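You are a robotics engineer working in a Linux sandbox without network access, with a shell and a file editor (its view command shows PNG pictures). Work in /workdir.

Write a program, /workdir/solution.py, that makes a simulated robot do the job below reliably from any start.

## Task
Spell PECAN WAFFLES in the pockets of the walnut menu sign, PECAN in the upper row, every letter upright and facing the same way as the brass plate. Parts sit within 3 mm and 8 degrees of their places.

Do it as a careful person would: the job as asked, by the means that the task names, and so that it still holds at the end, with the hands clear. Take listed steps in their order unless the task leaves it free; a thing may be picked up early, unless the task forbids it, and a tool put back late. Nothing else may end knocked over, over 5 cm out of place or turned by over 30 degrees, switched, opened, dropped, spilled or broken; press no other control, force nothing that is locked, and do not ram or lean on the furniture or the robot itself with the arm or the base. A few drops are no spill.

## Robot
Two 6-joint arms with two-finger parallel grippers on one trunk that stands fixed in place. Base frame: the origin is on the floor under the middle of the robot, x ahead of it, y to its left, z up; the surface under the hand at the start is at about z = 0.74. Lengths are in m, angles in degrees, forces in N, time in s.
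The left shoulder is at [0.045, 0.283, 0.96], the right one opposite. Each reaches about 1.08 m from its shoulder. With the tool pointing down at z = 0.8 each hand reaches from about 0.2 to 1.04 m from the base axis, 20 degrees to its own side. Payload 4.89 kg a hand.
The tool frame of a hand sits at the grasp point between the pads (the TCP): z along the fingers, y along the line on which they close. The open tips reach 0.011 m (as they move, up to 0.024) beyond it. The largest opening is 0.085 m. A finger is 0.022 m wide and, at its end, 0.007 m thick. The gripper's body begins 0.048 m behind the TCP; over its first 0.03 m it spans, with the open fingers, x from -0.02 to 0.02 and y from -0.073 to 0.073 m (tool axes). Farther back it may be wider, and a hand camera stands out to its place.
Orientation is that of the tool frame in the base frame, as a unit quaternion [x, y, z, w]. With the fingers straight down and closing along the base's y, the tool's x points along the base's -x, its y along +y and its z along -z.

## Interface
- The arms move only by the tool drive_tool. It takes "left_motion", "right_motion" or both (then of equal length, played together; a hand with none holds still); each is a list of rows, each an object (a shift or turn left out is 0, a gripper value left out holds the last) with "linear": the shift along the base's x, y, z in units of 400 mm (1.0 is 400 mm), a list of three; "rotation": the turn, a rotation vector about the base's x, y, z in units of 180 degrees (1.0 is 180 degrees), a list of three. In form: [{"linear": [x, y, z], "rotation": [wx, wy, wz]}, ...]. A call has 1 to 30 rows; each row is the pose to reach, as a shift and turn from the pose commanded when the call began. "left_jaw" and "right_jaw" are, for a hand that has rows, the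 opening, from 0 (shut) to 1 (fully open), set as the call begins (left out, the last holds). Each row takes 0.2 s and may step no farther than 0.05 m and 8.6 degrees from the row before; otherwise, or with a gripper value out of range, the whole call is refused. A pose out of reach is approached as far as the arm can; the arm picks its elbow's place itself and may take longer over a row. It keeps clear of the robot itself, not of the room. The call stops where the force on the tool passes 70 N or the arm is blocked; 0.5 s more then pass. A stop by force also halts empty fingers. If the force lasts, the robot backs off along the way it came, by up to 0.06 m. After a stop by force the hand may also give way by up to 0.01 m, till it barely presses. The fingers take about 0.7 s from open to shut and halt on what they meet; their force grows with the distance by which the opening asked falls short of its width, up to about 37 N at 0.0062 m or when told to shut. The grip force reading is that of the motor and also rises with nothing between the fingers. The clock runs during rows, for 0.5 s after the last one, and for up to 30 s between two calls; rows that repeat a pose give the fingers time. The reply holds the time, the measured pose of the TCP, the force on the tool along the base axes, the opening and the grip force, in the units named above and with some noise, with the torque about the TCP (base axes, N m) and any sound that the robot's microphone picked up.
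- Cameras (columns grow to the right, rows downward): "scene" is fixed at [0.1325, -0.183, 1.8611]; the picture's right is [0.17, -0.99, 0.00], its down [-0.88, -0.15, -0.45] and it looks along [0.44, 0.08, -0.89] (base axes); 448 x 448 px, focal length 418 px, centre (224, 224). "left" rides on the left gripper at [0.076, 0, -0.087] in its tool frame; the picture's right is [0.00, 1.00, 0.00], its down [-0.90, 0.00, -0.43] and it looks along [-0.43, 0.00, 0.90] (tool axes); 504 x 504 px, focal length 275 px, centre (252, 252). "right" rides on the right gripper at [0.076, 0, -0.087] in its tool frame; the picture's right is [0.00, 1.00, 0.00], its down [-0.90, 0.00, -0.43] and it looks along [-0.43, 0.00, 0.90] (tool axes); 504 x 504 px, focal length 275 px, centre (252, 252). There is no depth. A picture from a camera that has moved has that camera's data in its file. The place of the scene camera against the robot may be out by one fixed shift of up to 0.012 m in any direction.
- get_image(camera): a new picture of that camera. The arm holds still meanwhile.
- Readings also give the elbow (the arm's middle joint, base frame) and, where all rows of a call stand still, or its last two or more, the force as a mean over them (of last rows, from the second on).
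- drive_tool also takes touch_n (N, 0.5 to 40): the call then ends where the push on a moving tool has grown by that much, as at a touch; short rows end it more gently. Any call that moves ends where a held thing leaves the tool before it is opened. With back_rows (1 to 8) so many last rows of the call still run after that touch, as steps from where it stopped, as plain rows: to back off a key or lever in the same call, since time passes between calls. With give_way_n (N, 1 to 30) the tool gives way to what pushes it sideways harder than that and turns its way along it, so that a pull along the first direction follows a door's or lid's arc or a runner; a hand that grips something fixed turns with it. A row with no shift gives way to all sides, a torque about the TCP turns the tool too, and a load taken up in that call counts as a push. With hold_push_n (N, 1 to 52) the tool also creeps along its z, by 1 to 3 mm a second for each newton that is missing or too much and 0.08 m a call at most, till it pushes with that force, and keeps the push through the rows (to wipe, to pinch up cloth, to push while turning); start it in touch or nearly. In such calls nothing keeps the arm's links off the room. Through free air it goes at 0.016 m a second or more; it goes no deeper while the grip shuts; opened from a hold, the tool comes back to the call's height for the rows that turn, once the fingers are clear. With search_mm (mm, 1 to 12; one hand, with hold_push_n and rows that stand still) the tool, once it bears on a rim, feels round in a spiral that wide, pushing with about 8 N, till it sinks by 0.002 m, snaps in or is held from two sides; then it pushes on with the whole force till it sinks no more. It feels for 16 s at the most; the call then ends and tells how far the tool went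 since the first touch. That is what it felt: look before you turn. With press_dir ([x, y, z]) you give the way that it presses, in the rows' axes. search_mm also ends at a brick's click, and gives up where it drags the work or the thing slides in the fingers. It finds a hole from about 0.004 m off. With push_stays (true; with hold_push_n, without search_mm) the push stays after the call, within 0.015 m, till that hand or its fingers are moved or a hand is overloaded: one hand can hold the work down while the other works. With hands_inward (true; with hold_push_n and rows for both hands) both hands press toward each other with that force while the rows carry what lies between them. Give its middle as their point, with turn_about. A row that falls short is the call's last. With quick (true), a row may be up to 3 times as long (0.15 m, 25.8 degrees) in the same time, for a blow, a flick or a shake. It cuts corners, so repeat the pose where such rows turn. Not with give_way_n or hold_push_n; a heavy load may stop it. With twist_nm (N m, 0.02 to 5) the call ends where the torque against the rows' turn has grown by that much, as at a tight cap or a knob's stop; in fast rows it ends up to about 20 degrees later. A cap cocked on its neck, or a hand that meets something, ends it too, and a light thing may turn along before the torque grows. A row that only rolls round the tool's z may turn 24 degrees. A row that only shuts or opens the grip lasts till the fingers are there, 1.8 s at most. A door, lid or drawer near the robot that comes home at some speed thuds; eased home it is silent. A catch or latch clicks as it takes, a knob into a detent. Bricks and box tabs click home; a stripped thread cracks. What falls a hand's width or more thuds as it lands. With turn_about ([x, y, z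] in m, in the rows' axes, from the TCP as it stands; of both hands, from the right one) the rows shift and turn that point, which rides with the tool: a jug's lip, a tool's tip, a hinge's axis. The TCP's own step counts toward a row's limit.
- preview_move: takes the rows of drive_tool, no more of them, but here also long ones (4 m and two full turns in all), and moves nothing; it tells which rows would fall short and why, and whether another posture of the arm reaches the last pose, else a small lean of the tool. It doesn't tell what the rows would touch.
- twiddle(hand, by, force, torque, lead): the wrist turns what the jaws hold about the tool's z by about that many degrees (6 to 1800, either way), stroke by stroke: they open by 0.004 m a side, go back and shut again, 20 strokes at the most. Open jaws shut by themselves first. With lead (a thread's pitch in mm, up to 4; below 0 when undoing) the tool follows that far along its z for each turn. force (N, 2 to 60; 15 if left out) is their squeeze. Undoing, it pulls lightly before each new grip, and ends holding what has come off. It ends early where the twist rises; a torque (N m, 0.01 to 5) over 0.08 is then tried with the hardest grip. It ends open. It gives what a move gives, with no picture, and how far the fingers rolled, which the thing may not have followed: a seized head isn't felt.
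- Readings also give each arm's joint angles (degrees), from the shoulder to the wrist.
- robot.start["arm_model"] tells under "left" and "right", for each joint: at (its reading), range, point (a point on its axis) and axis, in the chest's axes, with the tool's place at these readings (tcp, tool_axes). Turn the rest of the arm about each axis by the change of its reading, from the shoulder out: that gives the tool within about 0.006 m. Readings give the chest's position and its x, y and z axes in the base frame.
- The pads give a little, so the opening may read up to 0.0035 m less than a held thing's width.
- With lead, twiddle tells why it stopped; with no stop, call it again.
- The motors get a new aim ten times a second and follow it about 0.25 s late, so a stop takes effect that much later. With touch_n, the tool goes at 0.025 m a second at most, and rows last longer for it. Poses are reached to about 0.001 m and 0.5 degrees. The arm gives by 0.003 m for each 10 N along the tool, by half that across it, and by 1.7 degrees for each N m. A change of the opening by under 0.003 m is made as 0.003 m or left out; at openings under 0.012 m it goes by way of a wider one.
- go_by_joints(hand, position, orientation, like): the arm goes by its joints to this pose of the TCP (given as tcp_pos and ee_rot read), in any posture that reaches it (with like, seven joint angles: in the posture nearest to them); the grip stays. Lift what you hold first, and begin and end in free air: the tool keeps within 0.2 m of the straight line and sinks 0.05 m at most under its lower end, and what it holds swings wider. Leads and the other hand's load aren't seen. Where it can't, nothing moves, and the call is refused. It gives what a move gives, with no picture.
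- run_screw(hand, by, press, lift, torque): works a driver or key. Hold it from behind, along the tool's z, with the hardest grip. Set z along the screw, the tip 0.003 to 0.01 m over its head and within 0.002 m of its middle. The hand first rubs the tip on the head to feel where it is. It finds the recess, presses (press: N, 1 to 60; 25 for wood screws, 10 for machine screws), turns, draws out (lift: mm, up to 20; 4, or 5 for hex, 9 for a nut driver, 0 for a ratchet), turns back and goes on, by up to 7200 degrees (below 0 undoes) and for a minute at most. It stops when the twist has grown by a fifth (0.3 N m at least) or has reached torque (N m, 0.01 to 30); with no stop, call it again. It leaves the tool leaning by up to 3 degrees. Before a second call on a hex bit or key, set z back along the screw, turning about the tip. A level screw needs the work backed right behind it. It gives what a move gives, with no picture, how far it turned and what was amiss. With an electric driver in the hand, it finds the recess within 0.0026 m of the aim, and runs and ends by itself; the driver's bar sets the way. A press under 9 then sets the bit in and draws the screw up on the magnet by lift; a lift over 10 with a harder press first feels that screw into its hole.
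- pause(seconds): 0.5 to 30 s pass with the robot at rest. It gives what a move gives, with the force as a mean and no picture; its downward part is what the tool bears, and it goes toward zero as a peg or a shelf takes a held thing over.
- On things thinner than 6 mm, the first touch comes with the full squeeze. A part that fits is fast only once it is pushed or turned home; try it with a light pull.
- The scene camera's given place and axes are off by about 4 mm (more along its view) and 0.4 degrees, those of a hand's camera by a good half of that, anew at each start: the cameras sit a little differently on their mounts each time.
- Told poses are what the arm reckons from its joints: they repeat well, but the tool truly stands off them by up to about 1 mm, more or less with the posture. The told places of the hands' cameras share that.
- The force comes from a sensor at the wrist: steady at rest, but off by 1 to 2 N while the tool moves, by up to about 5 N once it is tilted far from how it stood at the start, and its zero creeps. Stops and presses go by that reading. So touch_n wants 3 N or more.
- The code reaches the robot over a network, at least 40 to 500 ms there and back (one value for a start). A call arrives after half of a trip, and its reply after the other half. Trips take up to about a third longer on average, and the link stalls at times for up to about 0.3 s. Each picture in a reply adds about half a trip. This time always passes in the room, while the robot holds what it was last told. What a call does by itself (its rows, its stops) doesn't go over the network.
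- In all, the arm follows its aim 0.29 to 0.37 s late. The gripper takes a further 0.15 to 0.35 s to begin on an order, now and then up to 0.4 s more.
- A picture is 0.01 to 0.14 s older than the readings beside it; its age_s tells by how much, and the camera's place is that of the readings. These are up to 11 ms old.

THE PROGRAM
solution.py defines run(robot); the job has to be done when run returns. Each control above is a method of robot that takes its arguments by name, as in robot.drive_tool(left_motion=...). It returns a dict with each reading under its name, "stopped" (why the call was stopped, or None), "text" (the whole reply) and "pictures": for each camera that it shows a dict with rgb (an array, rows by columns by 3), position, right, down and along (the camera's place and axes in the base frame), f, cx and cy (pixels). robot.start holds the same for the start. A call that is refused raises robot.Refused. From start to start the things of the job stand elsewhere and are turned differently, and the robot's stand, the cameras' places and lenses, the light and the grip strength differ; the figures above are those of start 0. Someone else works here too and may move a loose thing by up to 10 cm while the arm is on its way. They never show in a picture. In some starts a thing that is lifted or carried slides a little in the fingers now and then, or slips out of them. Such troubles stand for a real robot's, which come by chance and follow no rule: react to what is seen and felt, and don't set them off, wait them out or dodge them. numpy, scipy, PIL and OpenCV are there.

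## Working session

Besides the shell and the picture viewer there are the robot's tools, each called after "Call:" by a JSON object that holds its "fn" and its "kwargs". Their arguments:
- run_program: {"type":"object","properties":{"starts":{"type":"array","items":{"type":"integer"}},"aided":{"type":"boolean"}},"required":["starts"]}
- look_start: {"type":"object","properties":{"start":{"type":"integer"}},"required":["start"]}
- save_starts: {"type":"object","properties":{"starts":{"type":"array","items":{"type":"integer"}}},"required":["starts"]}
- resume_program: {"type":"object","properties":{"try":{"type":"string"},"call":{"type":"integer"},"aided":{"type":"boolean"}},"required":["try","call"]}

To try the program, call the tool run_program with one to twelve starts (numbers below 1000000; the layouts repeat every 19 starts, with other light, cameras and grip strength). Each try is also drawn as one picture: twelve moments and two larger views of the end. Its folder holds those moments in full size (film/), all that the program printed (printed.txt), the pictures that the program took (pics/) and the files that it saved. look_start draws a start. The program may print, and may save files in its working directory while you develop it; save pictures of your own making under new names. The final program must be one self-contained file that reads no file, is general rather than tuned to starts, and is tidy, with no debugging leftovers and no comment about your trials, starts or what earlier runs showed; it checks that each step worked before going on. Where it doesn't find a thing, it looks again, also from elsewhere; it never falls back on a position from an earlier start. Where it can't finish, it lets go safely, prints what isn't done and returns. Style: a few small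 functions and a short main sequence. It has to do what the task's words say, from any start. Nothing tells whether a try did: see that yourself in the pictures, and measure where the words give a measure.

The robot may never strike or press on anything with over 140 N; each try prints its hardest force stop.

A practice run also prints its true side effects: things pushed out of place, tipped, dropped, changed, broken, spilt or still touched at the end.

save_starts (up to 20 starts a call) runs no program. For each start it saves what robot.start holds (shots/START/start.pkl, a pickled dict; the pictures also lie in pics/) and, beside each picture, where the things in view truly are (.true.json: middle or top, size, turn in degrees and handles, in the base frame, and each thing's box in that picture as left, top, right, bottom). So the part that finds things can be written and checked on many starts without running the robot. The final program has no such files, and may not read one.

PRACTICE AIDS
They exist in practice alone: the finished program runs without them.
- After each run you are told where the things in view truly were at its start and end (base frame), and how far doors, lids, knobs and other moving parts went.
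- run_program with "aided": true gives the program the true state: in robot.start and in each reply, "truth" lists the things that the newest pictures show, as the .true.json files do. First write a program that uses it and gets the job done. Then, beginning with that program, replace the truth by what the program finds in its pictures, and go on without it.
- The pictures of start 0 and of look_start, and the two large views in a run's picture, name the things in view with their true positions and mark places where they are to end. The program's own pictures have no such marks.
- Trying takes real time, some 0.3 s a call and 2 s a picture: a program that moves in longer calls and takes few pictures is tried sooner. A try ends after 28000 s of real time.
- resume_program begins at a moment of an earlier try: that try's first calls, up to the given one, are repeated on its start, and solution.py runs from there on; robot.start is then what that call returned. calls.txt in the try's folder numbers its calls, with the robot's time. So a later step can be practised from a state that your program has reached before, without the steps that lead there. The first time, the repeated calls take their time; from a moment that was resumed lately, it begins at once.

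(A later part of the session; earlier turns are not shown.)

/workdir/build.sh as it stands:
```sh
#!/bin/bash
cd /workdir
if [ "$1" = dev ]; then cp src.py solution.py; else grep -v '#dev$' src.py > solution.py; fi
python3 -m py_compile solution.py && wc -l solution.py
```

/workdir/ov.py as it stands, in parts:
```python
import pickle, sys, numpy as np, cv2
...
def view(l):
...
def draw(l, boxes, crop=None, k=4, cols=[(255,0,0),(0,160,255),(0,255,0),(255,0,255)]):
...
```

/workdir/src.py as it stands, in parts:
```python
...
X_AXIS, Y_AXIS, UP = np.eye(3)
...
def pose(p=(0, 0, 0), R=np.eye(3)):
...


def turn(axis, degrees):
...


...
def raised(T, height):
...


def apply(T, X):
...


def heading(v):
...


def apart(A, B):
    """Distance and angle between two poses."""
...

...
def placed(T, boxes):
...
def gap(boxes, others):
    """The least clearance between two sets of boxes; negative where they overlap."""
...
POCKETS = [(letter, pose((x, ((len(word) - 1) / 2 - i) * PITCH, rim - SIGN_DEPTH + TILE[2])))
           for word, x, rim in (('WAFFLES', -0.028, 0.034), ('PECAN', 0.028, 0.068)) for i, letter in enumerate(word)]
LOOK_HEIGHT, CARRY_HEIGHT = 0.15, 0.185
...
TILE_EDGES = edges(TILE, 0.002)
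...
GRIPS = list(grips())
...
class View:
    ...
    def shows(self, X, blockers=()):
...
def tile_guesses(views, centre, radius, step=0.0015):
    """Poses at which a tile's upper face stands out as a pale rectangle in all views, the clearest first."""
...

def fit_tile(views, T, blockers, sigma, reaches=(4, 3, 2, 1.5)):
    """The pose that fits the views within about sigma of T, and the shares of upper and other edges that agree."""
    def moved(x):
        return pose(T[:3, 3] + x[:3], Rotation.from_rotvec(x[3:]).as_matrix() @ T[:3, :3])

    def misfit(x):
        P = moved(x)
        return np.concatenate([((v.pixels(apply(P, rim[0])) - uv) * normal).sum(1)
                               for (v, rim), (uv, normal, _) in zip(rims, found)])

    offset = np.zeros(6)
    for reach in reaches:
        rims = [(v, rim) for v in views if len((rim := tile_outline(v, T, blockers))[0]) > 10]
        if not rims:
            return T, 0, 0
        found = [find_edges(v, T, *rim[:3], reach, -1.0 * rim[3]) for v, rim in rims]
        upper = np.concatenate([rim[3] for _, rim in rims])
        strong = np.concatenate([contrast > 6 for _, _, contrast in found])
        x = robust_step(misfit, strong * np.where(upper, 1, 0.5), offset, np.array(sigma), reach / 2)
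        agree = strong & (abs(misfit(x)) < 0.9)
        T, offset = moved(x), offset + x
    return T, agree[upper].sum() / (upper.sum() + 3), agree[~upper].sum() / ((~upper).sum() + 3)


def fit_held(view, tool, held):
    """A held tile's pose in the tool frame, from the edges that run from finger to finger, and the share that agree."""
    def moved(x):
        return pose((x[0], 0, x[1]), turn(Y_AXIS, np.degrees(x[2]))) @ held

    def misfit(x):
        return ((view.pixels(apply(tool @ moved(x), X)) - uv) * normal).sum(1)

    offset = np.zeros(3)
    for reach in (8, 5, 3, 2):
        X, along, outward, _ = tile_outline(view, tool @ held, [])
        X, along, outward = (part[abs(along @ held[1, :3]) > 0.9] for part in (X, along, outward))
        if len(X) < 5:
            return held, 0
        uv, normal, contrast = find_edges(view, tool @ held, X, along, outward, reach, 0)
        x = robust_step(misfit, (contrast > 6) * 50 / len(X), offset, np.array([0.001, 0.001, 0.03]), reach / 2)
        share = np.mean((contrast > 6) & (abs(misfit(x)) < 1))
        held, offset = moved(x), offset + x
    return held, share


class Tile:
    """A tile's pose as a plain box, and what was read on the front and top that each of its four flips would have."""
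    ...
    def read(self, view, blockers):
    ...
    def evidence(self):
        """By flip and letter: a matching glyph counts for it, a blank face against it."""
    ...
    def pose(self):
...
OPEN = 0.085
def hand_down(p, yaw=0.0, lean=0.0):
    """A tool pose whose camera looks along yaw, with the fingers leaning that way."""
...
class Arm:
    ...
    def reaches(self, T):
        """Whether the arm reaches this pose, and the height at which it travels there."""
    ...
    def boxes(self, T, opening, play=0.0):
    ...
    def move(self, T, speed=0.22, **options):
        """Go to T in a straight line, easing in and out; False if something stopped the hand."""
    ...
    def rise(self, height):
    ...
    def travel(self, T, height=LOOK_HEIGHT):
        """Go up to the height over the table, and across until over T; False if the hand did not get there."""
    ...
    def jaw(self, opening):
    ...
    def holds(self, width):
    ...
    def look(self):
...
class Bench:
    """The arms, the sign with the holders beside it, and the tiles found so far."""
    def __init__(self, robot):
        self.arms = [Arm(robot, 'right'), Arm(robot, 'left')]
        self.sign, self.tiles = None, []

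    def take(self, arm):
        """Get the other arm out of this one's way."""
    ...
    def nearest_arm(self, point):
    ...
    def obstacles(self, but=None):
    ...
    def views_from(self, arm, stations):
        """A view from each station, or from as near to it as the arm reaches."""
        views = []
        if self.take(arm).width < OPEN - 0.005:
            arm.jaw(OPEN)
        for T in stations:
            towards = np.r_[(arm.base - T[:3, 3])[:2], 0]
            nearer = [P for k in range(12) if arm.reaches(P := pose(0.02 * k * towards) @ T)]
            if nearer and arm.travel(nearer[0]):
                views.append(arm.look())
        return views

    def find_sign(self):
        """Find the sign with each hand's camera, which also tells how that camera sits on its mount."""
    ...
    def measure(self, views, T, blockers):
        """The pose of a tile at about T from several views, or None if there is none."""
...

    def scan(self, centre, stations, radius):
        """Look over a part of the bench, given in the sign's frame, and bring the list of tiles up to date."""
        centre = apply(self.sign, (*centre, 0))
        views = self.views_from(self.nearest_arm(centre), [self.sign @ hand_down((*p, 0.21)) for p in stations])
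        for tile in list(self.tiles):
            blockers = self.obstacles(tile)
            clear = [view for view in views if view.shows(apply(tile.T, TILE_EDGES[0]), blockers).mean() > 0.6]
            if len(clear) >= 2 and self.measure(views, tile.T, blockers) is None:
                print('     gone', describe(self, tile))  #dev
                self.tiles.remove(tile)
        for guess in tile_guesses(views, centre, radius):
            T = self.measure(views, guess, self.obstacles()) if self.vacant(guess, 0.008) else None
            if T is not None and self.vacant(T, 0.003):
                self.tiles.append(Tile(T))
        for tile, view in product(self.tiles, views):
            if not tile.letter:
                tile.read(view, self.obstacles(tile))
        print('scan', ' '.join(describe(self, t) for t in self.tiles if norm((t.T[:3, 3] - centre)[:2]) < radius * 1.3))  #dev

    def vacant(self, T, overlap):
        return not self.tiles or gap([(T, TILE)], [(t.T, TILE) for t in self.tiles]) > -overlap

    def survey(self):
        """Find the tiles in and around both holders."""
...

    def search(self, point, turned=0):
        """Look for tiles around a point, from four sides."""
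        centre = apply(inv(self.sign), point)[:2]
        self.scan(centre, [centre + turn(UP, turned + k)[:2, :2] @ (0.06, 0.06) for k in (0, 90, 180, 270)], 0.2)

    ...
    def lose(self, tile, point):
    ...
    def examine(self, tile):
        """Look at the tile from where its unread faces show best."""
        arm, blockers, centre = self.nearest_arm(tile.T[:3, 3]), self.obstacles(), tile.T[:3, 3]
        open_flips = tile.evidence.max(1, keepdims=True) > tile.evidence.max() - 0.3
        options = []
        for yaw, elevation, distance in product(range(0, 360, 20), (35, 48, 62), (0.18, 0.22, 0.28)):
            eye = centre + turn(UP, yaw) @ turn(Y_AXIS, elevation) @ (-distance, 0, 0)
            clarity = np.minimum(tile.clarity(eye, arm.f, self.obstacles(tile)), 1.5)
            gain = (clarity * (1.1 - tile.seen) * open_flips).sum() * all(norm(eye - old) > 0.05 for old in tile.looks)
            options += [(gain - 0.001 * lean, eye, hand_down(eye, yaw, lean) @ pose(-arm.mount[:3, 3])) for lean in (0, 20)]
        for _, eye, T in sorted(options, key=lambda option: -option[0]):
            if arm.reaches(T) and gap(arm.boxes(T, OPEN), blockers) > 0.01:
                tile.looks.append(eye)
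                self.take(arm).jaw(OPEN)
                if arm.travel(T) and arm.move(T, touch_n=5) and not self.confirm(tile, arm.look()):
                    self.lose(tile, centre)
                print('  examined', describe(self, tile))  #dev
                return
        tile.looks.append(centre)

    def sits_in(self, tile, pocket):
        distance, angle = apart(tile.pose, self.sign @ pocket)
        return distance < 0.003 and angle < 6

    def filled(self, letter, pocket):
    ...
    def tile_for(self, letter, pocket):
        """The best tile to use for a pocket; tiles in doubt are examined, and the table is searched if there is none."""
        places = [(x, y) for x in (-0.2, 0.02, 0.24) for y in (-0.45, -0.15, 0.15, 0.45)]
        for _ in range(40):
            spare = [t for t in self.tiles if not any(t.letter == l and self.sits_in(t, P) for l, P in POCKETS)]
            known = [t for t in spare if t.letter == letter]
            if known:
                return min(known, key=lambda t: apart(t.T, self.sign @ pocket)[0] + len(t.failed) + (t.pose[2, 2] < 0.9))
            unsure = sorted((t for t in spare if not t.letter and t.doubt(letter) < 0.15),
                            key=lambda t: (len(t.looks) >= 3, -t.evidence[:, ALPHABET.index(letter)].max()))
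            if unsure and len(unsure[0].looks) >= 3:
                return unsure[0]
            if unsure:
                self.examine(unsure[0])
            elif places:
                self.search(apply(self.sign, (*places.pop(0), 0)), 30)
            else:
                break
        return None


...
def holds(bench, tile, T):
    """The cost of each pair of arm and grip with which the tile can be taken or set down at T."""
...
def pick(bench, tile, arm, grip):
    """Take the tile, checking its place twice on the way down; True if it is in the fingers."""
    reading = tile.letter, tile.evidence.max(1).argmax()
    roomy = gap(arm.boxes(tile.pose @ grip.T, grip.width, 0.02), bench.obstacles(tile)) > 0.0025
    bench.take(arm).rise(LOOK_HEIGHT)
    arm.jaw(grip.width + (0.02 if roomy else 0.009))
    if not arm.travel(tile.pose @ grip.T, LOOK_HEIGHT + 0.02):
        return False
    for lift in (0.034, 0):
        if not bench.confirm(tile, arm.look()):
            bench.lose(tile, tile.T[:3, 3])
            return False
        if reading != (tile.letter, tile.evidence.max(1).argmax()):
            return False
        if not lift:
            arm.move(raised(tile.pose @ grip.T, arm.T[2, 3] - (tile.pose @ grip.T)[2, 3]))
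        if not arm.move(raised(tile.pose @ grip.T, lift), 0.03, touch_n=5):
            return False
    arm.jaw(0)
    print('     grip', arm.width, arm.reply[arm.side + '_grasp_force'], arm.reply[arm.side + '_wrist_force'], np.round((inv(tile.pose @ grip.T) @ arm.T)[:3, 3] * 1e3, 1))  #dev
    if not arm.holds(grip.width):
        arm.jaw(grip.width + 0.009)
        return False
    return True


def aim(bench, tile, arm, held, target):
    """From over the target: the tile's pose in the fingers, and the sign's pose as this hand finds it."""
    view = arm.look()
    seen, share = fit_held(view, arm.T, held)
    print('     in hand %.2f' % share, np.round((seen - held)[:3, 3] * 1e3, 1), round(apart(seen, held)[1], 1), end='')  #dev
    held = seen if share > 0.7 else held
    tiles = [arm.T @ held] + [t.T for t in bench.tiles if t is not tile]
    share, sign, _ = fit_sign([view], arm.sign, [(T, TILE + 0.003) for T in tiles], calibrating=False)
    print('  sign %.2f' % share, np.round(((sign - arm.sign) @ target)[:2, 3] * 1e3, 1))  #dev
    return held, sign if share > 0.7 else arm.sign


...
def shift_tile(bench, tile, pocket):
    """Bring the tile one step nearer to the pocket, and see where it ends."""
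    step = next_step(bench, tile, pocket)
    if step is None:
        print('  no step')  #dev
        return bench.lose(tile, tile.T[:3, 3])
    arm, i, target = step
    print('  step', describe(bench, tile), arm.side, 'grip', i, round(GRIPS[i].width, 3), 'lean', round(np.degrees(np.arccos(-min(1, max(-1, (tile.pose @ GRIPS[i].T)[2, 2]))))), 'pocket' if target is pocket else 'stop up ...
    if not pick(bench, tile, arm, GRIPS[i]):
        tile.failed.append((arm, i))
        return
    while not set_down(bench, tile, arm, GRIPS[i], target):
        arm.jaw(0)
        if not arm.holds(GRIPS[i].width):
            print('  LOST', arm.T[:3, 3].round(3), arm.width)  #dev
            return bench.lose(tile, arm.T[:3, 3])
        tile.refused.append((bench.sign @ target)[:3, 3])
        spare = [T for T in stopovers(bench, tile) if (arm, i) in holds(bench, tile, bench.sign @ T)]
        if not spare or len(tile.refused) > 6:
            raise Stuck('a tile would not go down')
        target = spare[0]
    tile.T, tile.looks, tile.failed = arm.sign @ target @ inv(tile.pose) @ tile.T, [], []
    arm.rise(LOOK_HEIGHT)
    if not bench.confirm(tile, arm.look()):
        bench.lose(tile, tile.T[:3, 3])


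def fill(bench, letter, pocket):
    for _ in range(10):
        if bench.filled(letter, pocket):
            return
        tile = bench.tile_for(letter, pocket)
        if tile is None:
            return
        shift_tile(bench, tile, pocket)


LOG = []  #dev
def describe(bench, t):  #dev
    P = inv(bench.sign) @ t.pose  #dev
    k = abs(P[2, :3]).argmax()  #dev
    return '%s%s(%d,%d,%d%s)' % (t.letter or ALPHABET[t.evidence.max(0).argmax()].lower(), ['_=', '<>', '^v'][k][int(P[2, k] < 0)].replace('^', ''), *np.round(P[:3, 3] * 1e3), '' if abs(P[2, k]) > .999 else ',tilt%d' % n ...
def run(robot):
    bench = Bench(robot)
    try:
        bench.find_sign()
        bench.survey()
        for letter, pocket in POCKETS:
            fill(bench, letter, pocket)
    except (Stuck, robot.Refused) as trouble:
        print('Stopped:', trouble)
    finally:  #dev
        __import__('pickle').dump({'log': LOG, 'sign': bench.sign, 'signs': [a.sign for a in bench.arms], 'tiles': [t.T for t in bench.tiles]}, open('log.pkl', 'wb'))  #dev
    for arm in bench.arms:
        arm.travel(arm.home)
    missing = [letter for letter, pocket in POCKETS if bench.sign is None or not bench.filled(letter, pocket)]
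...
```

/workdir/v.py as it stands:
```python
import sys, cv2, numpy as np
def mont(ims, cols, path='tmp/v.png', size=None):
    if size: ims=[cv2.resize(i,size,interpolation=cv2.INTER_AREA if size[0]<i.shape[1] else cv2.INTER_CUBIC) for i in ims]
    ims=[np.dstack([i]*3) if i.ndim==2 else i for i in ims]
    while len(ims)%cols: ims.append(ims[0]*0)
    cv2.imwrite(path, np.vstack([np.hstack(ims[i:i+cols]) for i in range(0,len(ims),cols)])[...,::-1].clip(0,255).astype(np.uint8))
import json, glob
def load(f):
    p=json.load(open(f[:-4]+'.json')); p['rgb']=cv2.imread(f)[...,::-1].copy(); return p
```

View /workdir/runs/012_start1/film.png

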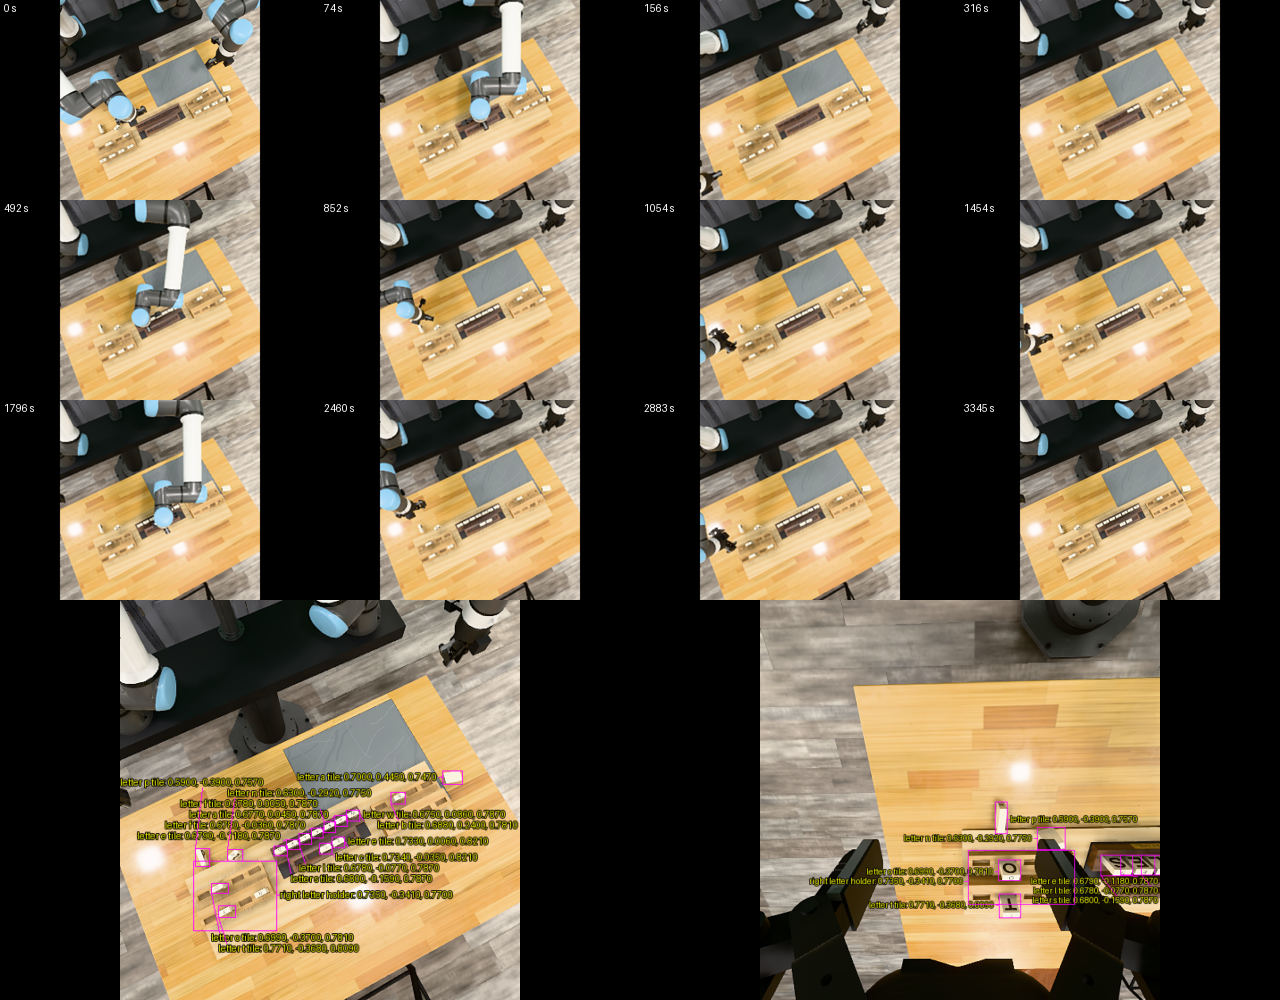

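```bash
cd /workdir && grep -n "step\|no step" runs/012_start1/printed.txt | cut -c1-90 | sed -n 9,30p; grep -n -A5 "step a\|step A(2\|step p\|step P" runs/012_start1/printed.txt | cut -c1-120 | head -30; cat > t24.py <<'E'
from ov import *
d=pickle.load(open('runs/012_start1/log.pkl','rb'))
L=d['log']
ex=[i for i,l in enumerate(L) if l[5]=='examine']
pk=[i for i,l in enumerate(L) if l[5]=='pick']
print(ex[:5],ex[-5:],pk[-4:])
sel=[ex[0],ex[1],pk[-2],pk[-1]]
for i in ex:
    if L[i][0]=='left': sel.append(i)
    if len(sel)>=6: break
mont([draw(L[i],[(t,S.TILE) for t in d['tiles']],k=1,cols=[(255,0,0)]) for i in sel],3)
E
python3 t24.py
```

```text
173:  step E(58,389,69) left grip 24 0.034 lean 0 pocket t 504.3
181:  step C(-45,337,35) left grip 0 0.014 lean 0 pocket t 1746.9
289:  step N(-81,-254,35) right grip 2 0.014 lean 0 pocket t 2948.8
293:  step N(-80,-255,35) right grip 2 0.014 lean 0 pocket t 2993.1
297:  step N(-80,-255,35) right grip 2 0.014 lean 0 pocket t 3030.5
301:  step N(-80,-255,35) right grip 2 0.014 lean 0 pocket t 3068.4
305:  step N(-80,-255,35) right grip 2 0.014 lean 0 pocket t 3105.8
309:  step N(-80,-255,35) right grip 2 0.014 lean 0 pocket t 3143.9
313:  step N(-80,-255,35) right grip 2 0.014 lean 0 pocket t 3182.9
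317:  step N(-80,-255,35) right grip 2 0.014 lean 0 pocket t 3221.4
321:  step N(-80,-255,35) right grip 2 0.014 lean 0 pocket t 3258.8
325:  step N(-80,-255,35) right grip 2 0.014 lean 0 pocket t 3297.4
[57, 62, 63, 68, 69] [292, 293, 298, 299, 304] [353, 354, 359, 360]
```

View /workdir/tmp/v.png

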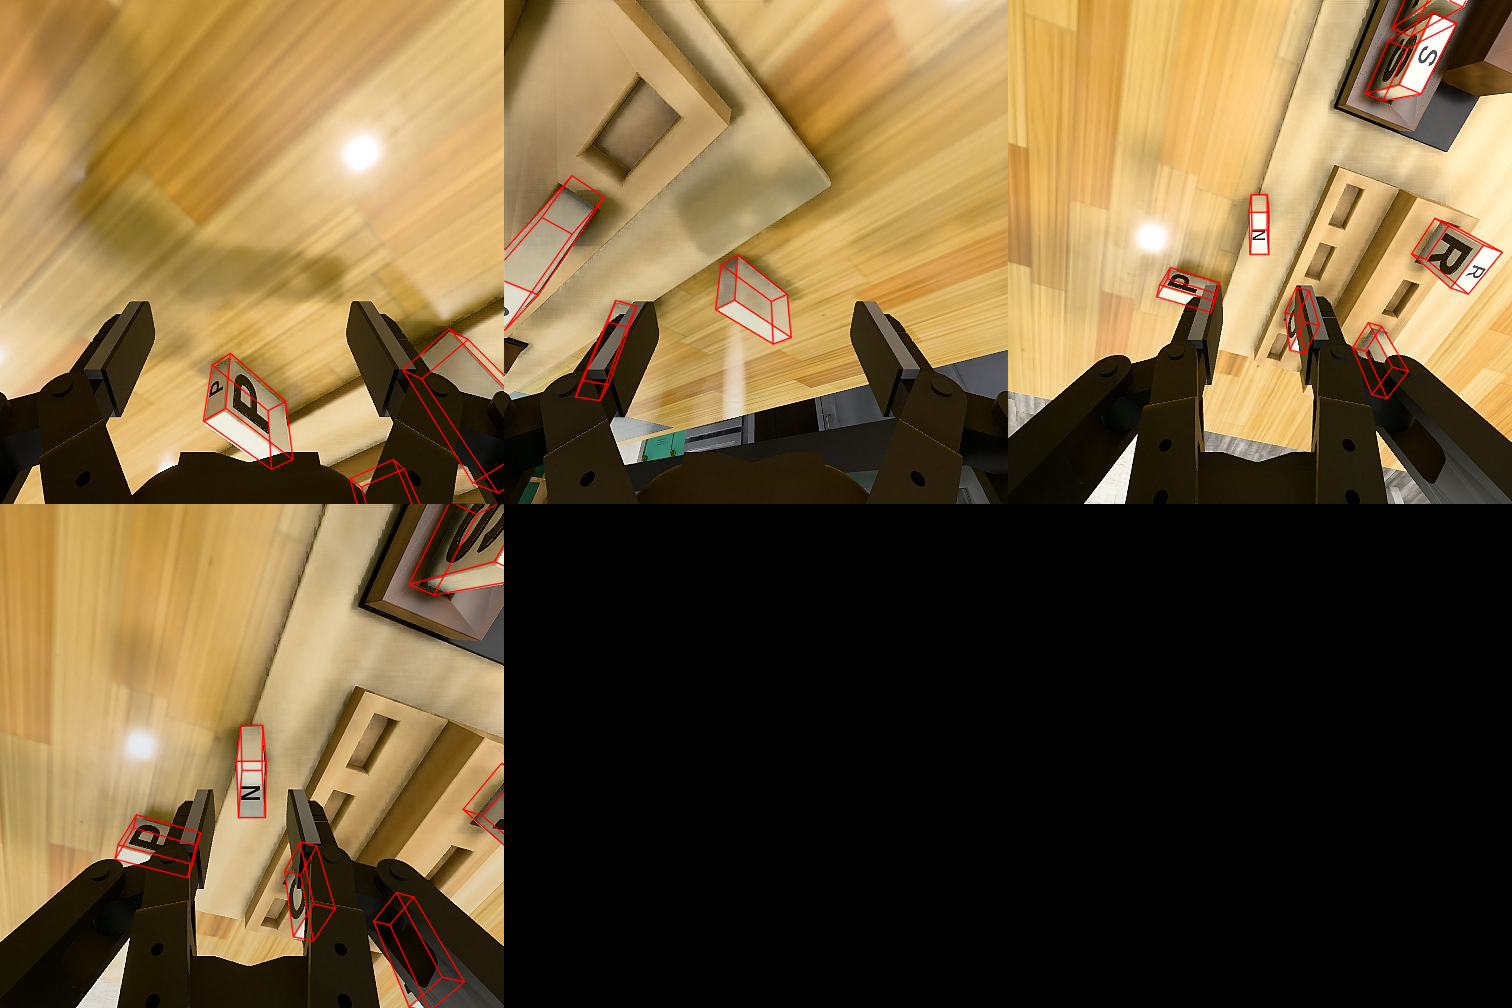

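```bash
cd /workdir && python3 - <<'E'
s=open('/workdir/src.py').read()
def sub(a,b):
    global s
    assert s.count(a)==1, a
    s=s.replace(a,b)
sub("def fit_tile(views, T, blockers, sigma, reaches=(4, 3, 2, 1.5)):","def fit_tile(views, T, blockers, sigma, reaches=(4, 3, 2, 1.5), shade=-1.0):")
sub("reach, -1.0 * rim[3])","reach, shade * rim[3])")
open('/workdir/src.py','w').write(s)
E
cat > t25.py <<'E'
from ov import *
np.set_printoptions(suppress=True)
d=pickle.load(open('runs/012_start1/log.pkl','rb'))
L=d['log']; sg=d['sign']
fixed=S.placed(sg,S.BASES+S.SIGN+S.HOLDERS)
pk=[l for l in L if l[5]=='pick'][:24]
gi=[2,24,2,0,0,2,0,2,24,0,2,2]
rng=np.random.default_rng(0)
sig=(0.005, 0.005, 1e-6, 1e-6, 1e-6, 0.1)
for n,g in enumerate(gi):
    T=S.raised(pk[2*n+1][3],-0.034)@inv(S.GRIPS[g].T)
    T[2,3]=0.74+min((0.027,0.035,0.041,0.069),key=lambda z:abs(z+.74-T[2,3]))
    T=S.pose(T[:3,3],S.turn(S.UP,S.heading(T[:3,0])))
    for l in pk[2*n:2*n+2]:
        v=view(l); o=''
        for shade in (-1,0):
            P,u,w=S.fit_tile([v],T,fixed,sig,(6,4,2.5,2),shade)
            neg=[]
            for k in range(40):
                a=rng.uniform(0,6.3); r=rng.uniform(.008,.05)
                Q=S.pose((r*np.cos(a),r*np.sin(a),0))@T
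                P2,u2,w2=S.fit_tile([v],Q,fixed,sig,(6,4,2.5,2),shade)
                if S.apart(P2,P)[0]>0.002: neg.append((u2+w2,u2,w2,S.apart(P2,P)[0]*1e3))
            neg.sort(reverse=True)
            o+='  pos %.2f %.2f %s neg %.2f/%.2f d%2.0f  %.2f |'%(u,w,np.round((P-T)[:2,3]*1e3,1),*neg[0][1:],neg[3][0])
        print(n,o)
E
python3 t25.py
```

```text
0   pos 0.92 0.92 [-0.4  0.1] neg 0.64/0.28 d 8  0.86 |  pos 0.92 0.92 [-0.4  0.1] neg 0.64/0.46 d34  0.95 |
0   pos 0.79 0.92 [-0.1  0.7] neg 0.43/0.46 d15  0.73 |  pos 0.92 0.92 [-0.1  0.8] neg 0.47/0.46 d14  0.74 |
1   pos 0.92 0.90 [-0.6  0.8] neg 0.56/0.43 d 9  0.80 |  pos 0.92 0.90 [-0.6  0.8] neg 0.74/0.31 d14  0.82 |
1   pos 0.92 0.41 [-0.5  0.4] neg 0.42/0.37 d16  0.47 |  pos 0.92 0.41 [-0.5  0.4] neg 0.40/0.33 d18  0.59 |
2   pos 0.92 0.84 [-0.3 -0.2] neg 0.62/0.84 d 5  0.93 |  pos 0.92 0.88 [-0.3 -0.2] neg 0.28/0.66 d37  0.80 |
2   pos 0.72 0.86 [-0.1 -0.3] neg 0.46/0.28 d10  0.62 |  pos 0.64 0.90 [-0.1 -0.1] neg 0.57/0.40 d15  0.77 |
3   pos 0.82 0.87 [-0.3 -0. ] neg 0.56/0.46 d10  0.85 |  pos 0.85 0.87 [-0.3 -0. ] neg 0.44/0.46 d21  0.82 |
3   pos 0.74 0.92 [-0.1 -0. ] neg 0.46/0.92 d 3  0.73 |  pos 0.82 0.90 [-0.2 -0.1] neg 0.56/0.92 d 3  0.85 |
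4   pos 0.82 0.92 [-0.1  0. ] neg 0.64/0.33 d 6  0.85 |  pos 0.82 0.92 [-0.1  0.1] neg 0.62/0.59 d14  0.87 |
4   pos 0.69 0.92 [-0.2 -0.1] neg 0.41/0.41 d12  0.66 |  pos 0.69 0.92 [-0.  -0.2] neg 0.48/0.44 d14  0.79 |
5   pos 0.92 0.69 [-0.7  0.3] neg 0.64/0.56 d10  0.86 |  pos 0.92 0.72 [-0.7  0.3] neg 0.38/0.87 d28  0.90 |
5   pos 0.69 0.87 [-0.4  0.3] neg 0.54/0.92 d 3  0.72 |  pos 0.69 0.92 [-0.5  0.9] neg 0.56/0.92 d 2  0.82 |
6   pos 0.92 0.92 [ 0.2 -0.4] neg 0.67/0.92 d 3  0.85 |  pos 0.92 0.92 [ 0.2 -0.4] neg 0.54/0.41 d25  0.77 |
6   pos 0.67 0.92 [ 0.4 -0.7] neg 0.33/0.44 d16  0.62 |  pos 0.72 0.92 [ 0.6 -0.8] neg 0.44/0.46 d16  0.72 |
7   pos 0.92 0.67 [-0.   0.6] neg 0.56/0.51 d37  0.79 |  pos 0.92 0.67 [-0.   0.6] neg 0.67/0.31 d15  0.76 |
7   pos 0.92 0.92 [-0.1  0.8] neg 0.62/0.41 d43  0.88 |  pos 0.90 0.92 [-0.1  0.9] neg 0.67/0.54 d 6  0.91 |
8   pos 0.69 0.87 [ 0.  -0.2] neg 0.36/0.51 d 6  0.62 |  pos 0.62 0.87 [ 0.1 -0.2] neg 0.26/0.38 d15  0.61 |
8   pos 0.59 0.92 [ 0.5 -0.1] neg 0.38/0.29 d34  0.54 |  pos 0.77 0.92 [ 0.5 -0.2] neg 0.23/0.49 d14  0.67 |
9   pos 0.92 0.94 [-0.2  0.3] neg 0.67/0.84 d 3  1.05 |  pos 0.92 0.94 [-0.2  0.3] neg 0.72/0.54 d13  1.18 |
9   pos 0.79 0.92 [-0.4 -0.1] neg 0.51/0.44 d15  0.80 |  pos 0.82 0.92 [-0.4 -0.1] neg 0.49/0.90 d 4  1.01 |
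10   pos 0.92 0.78 [-0.1 -0.9] neg 0.59/0.94 d 5  0.89 |  pos 0.92 0.78 [-0.1 -0.9] neg 0.33/0.88 d 5  1.02 |
10   pos 0.44 0.86 [ 0.7 -0.7] neg 0.32/0.72 d20  0.74 |  pos 0.85 0.78 [ 0.1 -0.9] neg 0.43/0.76 d19  1.08 |
11   pos 0.92 0.78 [-0.2 -0.2] neg 0.38/0.56 d15  0.75 |  pos 0.92 0.80 [-0.2 -0.2] neg 0.56/0.86 d 5  0.96 |
11   pos 0.51 0.90 [-0.3 -0.5] neg 0.28/0.90 d 4  0.74 |  pos 0.77 0.70 [-0.  -0.1] neg 0.45/0.78 d19  0.77 |
```

```bash
cd /workdir
python3 - <<'E'
s=open('/workdir/src.py').read()
def sub(a,b):
    global s
    assert s.count(a)==1, (s.count(a),a)
    s=s.replace(a,b)
def between(a,b,new):
    global s
    i=s.index(a); j=s.index(b,i)
    s=s[:i]+new+s[j:]
between("    def scan(self","    def vacant",'''    def scan(self, centre, stations, radius, doubtful=None):
        """Look over a part of the bench, given in the sign's frame, and bring the list of tiles up to date."""
        centre = apply(self.sign, (*centre, 0))
        views = self.views_from(self.nearest_arm(centre), [self.sign @ hand_down((*p, 0.21)) for p in stations])
        for tile in list(self.tiles):
            blockers = self.obstacles(tile)
            clear = [view for view in views if view.shows(apply(tile.T, TILE_EDGES[0]), blockers).mean() > 0.6]
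            if len(clear) >= 3 or tile is doubtful:
                T = self.measure(views, tile.T, blockers)
                if T is None:
                    print('     gone', describe(self, tile))  #dev
                    self.tiles.remove(tile)
                else:
                    tile.T = T
        for guess in tile_guesses(views, centre, radius):
            T = self.measure(views, guess, self.obstacles()) if self.vacant(guess, 0.008) else None
            if T is not None and self.vacant(T, 0.003):
                self.tiles.append(Tile(T))
        for tile, view in product(self.tiles, views):
            tile.read(view, self.obstacles(tile))
        print('scan', ' '.join(describe(self, t) for t in self.tiles if norm((t.T[:3, 3] - centre)[:2]) < radius * 1.3))  #dev

''')
between("    def search(self","    def sits_in",'''    def search(self, point, doubtful=None):
        """Look for tiles around a point, from four sides and never twice from the same ones."""
        self.searches += 1
        centre = apply(inv(self.sign), point)[:2]
        stations = [centre + turn(UP, 35 * self.searches + k)[:2, :2] @ (0.06, 0.06) for k in (0, 90, 180, 270)]
        self.scan(centre, stations, 0.2, doubtful)

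    def inspect(self):
        """Look at what stands in the sign."""
        self.scan((0, 0), [(-0.19, 0.08), (-0.08, 0.1), (0.03, 0.06), (0.03, -0.06), (-0.08, -0.1), (-0.19, -0.08)], 0.2)

    def confirm(self, tile, arm):
        """Bring a tile's pose up to date from a close look; where it is not found there, search, and return False."""
        view, blockers = arm.look(), self.obstacles(tile)
        starts = [pose(turn(UP, angle) @ (shift, 0, 0)) @ tile.T for shift, angle in ((0, 0), *product([0.004], (0, 120, 240)))]
        fits = [fit_tile([view], T, blockers, (0.005, 0.005, 1e-6, 1e-6, 1e-6, 0.1), (5, 3, 2, 2), 0) for T in starts]
        T, upper, other = max(fits, key=lambda fit: fit[1] + fit[2] - 20 * apart(fit[0], tile.T)[0])
        print('     confirm %.2f/%.2f' % (upper, other), np.round((T - tile.T)[:2, 3] * 1e3, 1), round(apart(T, tile.T)[1], 1), '#%d' % (len(LOG) - 1))  #dev
        NOTE[len(LOG) - 1] = [tile.T, T]  #dev
        if upper + other < 1.25:
            self.search(tile.T[:3, 3], tile)
            return False
        tile.T = T
        tile.read(view, blockers)
        return True

    def examine(self, tile):
        """Look at the tile from where its unread faces show best."""
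        arm, blockers, centre = self.nearest_arm(tile.T[:3, 3]), self.obstacles(), tile.T[:3, 3]
        open_flips = tile.evidence.max(1, keepdims=True) > tile.evidence.max() - 0.3
        options = []
        for yaw, elevation, distance in product(range(0, 360, 20), (35, 48, 62), (0.18, 0.22, 0.28)):
            eye = centre + turn(UP, yaw) @ turn(Y_AXIS, elevation) @ (-distance, 0, 0)
            clarity = np.minimum(tile.clarity(eye, arm.f, self.obstacles(tile)), 1.5)
            gain = (clarity * (1.1 - tile.seen) * open_flips).sum() * all(norm(eye - old) > 0.05 for old in tile.looks)
            options.append((gain, eye, hand_down(eye, yaw + 180, max(48 - elevation, 0) * -1) @ pose(-arm.mount[:3, 3])))
        for _, eye, T in sorted(options, key=lambda option: -option[0]):
            if arm.reaches(T) and gap(arm.boxes(T, OPEN), blockers) > 0.01:
                tile.looks.append(eye)
                self.take(arm).jaw(OPEN)
                if arm.travel(T) and arm.move(T, touch_n=5):
                    self.confirm(tile, arm)
                print('  examined', describe(self, tile))  #dev
                return
        tile.looks.append(centre)

''')
sub("self.sign, self.tiles = None, []","self.sign, self.tiles, self.searches = None, [], 0")
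sub("self.search(apply(self.sign, (*places.pop(0), 0)), 30)","self.search(apply(self.sign, (*places.pop(0), 0)))")
sub('''        if not bench.confirm(tile, arm.look()):
            bench.lose(tile, tile.T[:3, 3])
            return False
        if reading != (tile.letter, tile.evidence.max(1).argmax()):
            return False
''','''        if not bench.confirm(tile, arm) or reading != (tile.letter, tile.evidence.max(1).argmax()):
            return False
''')
sub('''        if not arm.move(raised(tile.pose @ grip.T, lift), 0.03, touch_n=5):
            return False
    arm.jaw(0)
''','''        if not arm.move(raised(tile.pose @ grip.T, lift), 0.03, touch_n=5):
            break
    else:
        arm.jaw(0)
''')
sub('''    if not arm.holds(grip.width):
        arm.jaw(grip.width + 0.009)
        return False
    return True
''','''    if not arm.holds(grip.width):
        arm.jaw(grip.width + 0.009)
        bench.search(tile.T[:3, 3], tile)
        return False
    return True
''')
sub("return bench.lose(tile, tile.T[:3, 3])\n    arm, i","return bench.search(tile.T[:3, 3], tile)\n    arm, i")
sub("            return bench.lose(tile, arm.T[:3, 3])","            bench.tiles.remove(tile)\n            return bench.search(arm.T[:3, 3])")
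sub('''    if not bench.confirm(tile, arm.look()):
        bench.lose(tile, tile.T[:3, 3])
''','''    bench.confirm(tile, arm)
''')
sub('''        if self.take(arm).width < OPEN - 0.005:
            arm.jaw(OPEN)
''','''        if self.take(arm).width < OPEN - 0.005 and arm.rise(LOOK_HEIGHT):
            arm.jaw(OPEN)
''')
sub("self.take(arm).jaw(OPEN)\n","self.take(arm).rise(LOOK_HEIGHT)\n                arm.jaw(OPEN)\n")
sub("np.array([0.001, 0.001, 0.03])","np.array([0.001, 0.0003, 0.02])")
sub("    view = arm.look()\n    seen, share = fit_held(view, arm.T, held)\n","    view = arm.look()\n    seen, share = fit_held(view, arm.T, held)\n    NOTE[len(LOG) - 1] = [arm.T @ held, arm.T @ seen]  #dev\n")
sub("round(apart(seen, held)[1], 1), end='')","round(apart(seen, held)[1], 1), '#%d' % (len(LOG) - 1), end='')")
between("LOG = []  #dev","def describe",'''LOG, NOTE, say, DEV = [], {}, print, open('dev.txt', 'w') if __name__ != 'src' else None  #dev
def print(*a, **k): say(*a, **k, file=DEV, flush=True)  #dev
''')
between("def run(robot):","    except (Stuck",'''def run(robot):
    bench = Bench(robot)
    try:
        bench.find_sign()
        bench.survey()
        for _ in range(3):
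            for letter, pocket in POCKETS:
                fill(bench, letter, pocket)
            bench.inspect()
            if all(bench.filled(letter, pocket) for letter, pocket in POCKETS):
                break
''')
sub("{'log': LOG, ","{'log': LOG, 'note': NOTE, ")
s+="    say('missing', missing, 'searches', bench.searches)  #dev\n"
sub("for _ in range(10):\n        if bench.filled","for _ in range(7):\n        if bench.filled")
sub("for _ in range(40):\n            spare","for _ in range(30):\n            spare")
open('/workdir/src.py','w').write(s)
E
python3 - <<'E'
import sys; sys.path.insert(0,'/workdir')
import src as S, numpy as np
np.set_printoptions(suppress=True,precision=2)
for lean in (0,20):
    T=S.hand_down((0,0,0),0,lean); print(lean,'z',T[:3,2],'cam at',S.apply(T,(0.076,0,-0.087)),'along',T[:3,:3]@(-0.43,0,0.9))
E
```

```text
0 z [ 0.  0. -1.] cam at [-0.08  0.    0.09] along [ 0.43  0.   -0.9 ]
20 z [ 0.34  0.   -0.94] cam at [-0.1   0.    0.06] along [ 0.71  0.   -0.7 ]
```

```bash
cd /workdir && python3 - <<'E'
s=open('/workdir/src.py').read()
s=s.replace("hand_down(eye, yaw + 180, max(48 - elevation, 0) * -1)","hand_down(eye, yaw, max(52 - elevation, 0))")
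open('/workdir/src.py','w').write(s)
E
./build.sh dev
```

```text
904 solution.py
```

Call:
{"fn": "run_program", "kwargs": {"starts": [1,0,8]}}

```text
start 1: the program ran to its end; ended at 2826 s after 1035 calls; force stops 0; side effects: none; picture: runs/013_start1/film.png
truly, at the start (base frame, m): letter a tile middle [0.7, 0.445, 0.747], turned 165.0 degrees; letter a tile middle [0.767, 0.407, 0.767], turned -4.0 degrees; letter c tile middle [0.657, 0.301, 0.775], turned 94.0 degrees; letter e tile middle [0.758, 0.353, 0.809], turned -89.0 degrees; letter e tile middle [0.759, 0.297, 0.809], turned -89.0 degrees; letter f tile middle [0.76, 0.241, 0.809], turned -89.0 degrees; letter f tile middle [0.761, 0.185, 0.809], turned -89.0 degrees; letter l tile middle [0.697, -0.258, 0.781], turned -89.0 degrees; letter n tile middle [0.63, -0.292, 0.775], turned 110.0 degrees; letter p tile middle [0.59, -0.39, 0.757], turned -27.0 degrees; letter s tile middle [0.77, -0.312, 0.809], turned -89.0 degrees; letter w tile middle [0.772, -0.424, 0.809], turned -89.0 degrees; letter r tile middle [0.769, -0.256, 0.809], turned -89.0 degrees; walnut menu sign middle [0.706, -0.037, 0.778], turned -89.0 degrees; letter b tile middle [0.688, 0.24, 0.781], turned -89.0 degrees; sign board middle [0.749, -0.036, 0.744], turned -89.0 degrees
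truly, at the end (base frame, m): letter a tile middle [0.534, 0.161, 0.747], turned -180.0 degrees; letter a tile middle [0.677, 0.044, 0.787], turned -89.0 degrees; letter c tile middle [0.734, -0.037, 0.821], turned -89.0 degrees; letter e tile middle [0.734, 0.004, 0.821], turned -89.0 degrees; letter e tile middle [0.679, -0.119, 0.787], turned -90.0 degrees; letter f tile middle [0.679, -0.037, 0.787], turned -89.0 degrees; letter f tile middle [0.678, 0.003, 0.787], turned -89.0 degrees; letter l tile middle [0.679, -0.079, 0.787], turned -89.0 degrees; letter n tile middle [0.735, -0.119, 0.821], turned -89.0 degrees; letter p tile middle [0.538, -0.039, 0.757], turned -7.0 degrees; letter s tile middle [0.681, -0.16, 0.787], turned -89.0 degrees; letter w tile middle [0.677, 0.084, 0.787], turned -89.0 degrees; letter o tile middle [0.699, -0.37, 0.781], turned -89.0 degrees; letter t tile middle [0.771, -0.368, 0.809], turned -89.0 degrees; letter b tile middle [0.688, 0.24, 0.781], turned -89.0 degrees; right letter holder middle [0.735, -0.341, 0.77], turned -89.0 degrees
missing ['P', 'A'] searches 38

start 0: the program ran to its end; ended at 4450 s after 1841 calls; force stops 0; side effects: letter a2 is still touched; picture: runs/013_start0/film.png
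truly, at the start (base frame, m): letter a tile middle [0.702, 0.313, 0.747], turned -146.0 degrees; letter a tile middle [0.635, 0.192, 0.775], turned -166.0 degrees; letter c tile middle [0.584, 0.324, 0.747], turned -164.0 degrees; letter e tile middle [0.753, 0.222, 0.809], turned -97.0 degrees; letter e tile middle [0.746, 0.166, 0.809], turned -97.0 degrees; letter f tile middle [0.739, 0.111, 0.809], turned -97.0 degrees; letter f tile middle [0.731, 0.055, 0.809], turned -97.0 degrees; letter l tile middle [0.545, -0.351, 0.775], turned -117.0 degrees; letter n tile middle [0.479, -0.617, 0.747], turned -28.0 degrees; letter p tile middle [0.465, -0.419, 0.747], turned 76.0 degrees; letter s tile middle [0.668, -0.439, 0.809], turned -97.0 degrees; letter w tile middle [0.654, -0.55, 0.809], turned -97.0 degrees; letter r tile middle [0.675, -0.383, 0.809], turned -97.0 degrees; letter b tile middle [0.667, 0.12, 0.781], turned -97.0 degrees; left letter holder middle [0.707, 0.143, 0.77], turned -97.0 degrees; letter t tile middle [0.661, -0.494, 0.809], turned -97.0 degrees
truly, at the end (base frame, m): letter a tile middle [0.45, -0.337, 0.747], turned -7.0 degrees; letter a tile middle [0.449, -0.47, 1.022], turned 180.0 degrees; letter c tile middle [0.5, 0.057, 0.748], turned 173.0 degrees; letter e tile middle [0.678, -0.128, 0.821], turned -98.0 degrees; letter e tile middle [0.605, -0.242, 0.787], turned -98.0 degrees; letter f tile middle [0.616, -0.161, 0.787], turned -98.0 degrees; letter f tile middle [0.622, -0.121, 0.787], turned -98.0 degrees; letter l tile middle [0.611, -0.201, 0.787], turned -98.0 degrees; letter n tile middle [0.414, -0.228, 0.747], turned 83.0 degrees; letter p tile middle [0.474, -0.138, 0.747], turned 172.0 degrees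; letter s tile middle [0.599, -0.282, 0.787], turned -98.0 degrees; letter w tile middle [0.634, -0.039, 0.787], turned -98.0 degrees; letter o tile middle [0.59, -0.485, 0.781], turned -97.0 degrees; letter t tile middle [0.661, -0.495, 0.809], turned -97.0 degrees; letter r tile middle [0.675, -0.383, 0.809], turned -97.0 degrees; right letter holder middle [0.63, -0.462, 0.77], turned -97.0 degrees
missing ['W', 'A', 'F', 'F', 'L', 'S', 'P', 'E', 'C', 'A', 'N'] searches 47

start 8: the program ran to its end; ended at 2157 s after 975 calls; force stops 0; side effects: none; picture: runs/013_start8/film.png
truly, at the start (base frame, m): letter a tile middle [0.712, 0.311, 0.775], turned 6.0 degrees; letter a tile middle [0.7, 0.247, 0.775], turned 34.0 degrees; letter c tile middle [0.819, 0.513, 0.757], turned 98.0 degrees; letter e tile middle [0.857, 0.418, 0.809], turned -104.0 degrees; letter e tile middle [0.843, 0.364, 0.809], turned -104.0 degrees; letter f tile middle [0.83, 0.31, 0.809], turned -104.0 degrees; letter f tile middle [0.816, 0.255, 0.809], turned -104.0 degrees; letter l tile middle [0.637, -0.155, 0.781], turned -104.0 degrees; letter n tile middle [0.484, -0.287, 0.747], turned 116.0 degrees; letter p tile middle [0.578, -0.355, 0.775], turned -7.0 degrees; letter s tile middle [0.693, -0.227, 0.809], turned -104.0 degrees; letter w tile middle [0.665, -0.336, 0.809], turned -104.0 degrees; letter r tile middle [0.707, -0.173, 0.809], turned -104.0 degrees; letter t tile middle [0.679, -0.282, 0.809], turned -104.0 degrees; letter o tile middle [0.61, -0.264, 0.781], turned -104.0 degrees; right letter holder middle [0.652, -0.246, 0.77], turned -104.0 degrees
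truly, at the end (base frame, m): letter a tile middle [0.7, 0.142, 0.787], turned -105.0 degrees; letter a tile middle [0.723, 0.009, 0.821], turned -105.0 degrees; letter c tile middle [0.543, 0.098, 0.757], turned 172.0 degrees; letter e tile middle [0.743, 0.088, 0.821], turned -104.0 degrees; letter e tile middle [0.658, -0.016, 0.787], turned -105.0 degrees; letter f tile middle [0.679, 0.063, 0.787], turned -105.0 degrees; letter f tile middle [0.689, 0.102, 0.787], turned -105.0 degrees; letter l tile middle [0.668, 0.023, 0.787], turned -105.0 degrees; letter n tile middle [0.593, 0.292, 0.747], turned 165.0 degrees; letter p tile middle [0.753, 0.128, 0.821], turned -105.0 degrees; letter s tile middle [0.647, -0.055, 0.787], turned -105.0 degrees; letter w tile middle [0.71, 0.182, 0.787], turned -105.0 degrees; letter o tile middle [0.61, -0.264, 0.781], turned -104.0 degrees; letter t tile middle [0.679, -0.282, 0.809], turned -104.0 degrees; right letter holder middle [0.652, -0.246, 0.77], turned -104.0 degrees; letter b tile middle [0.76, 0.327, 0.781], turned -104.0 degrees
missing ['C', 'N'] searches 33
```

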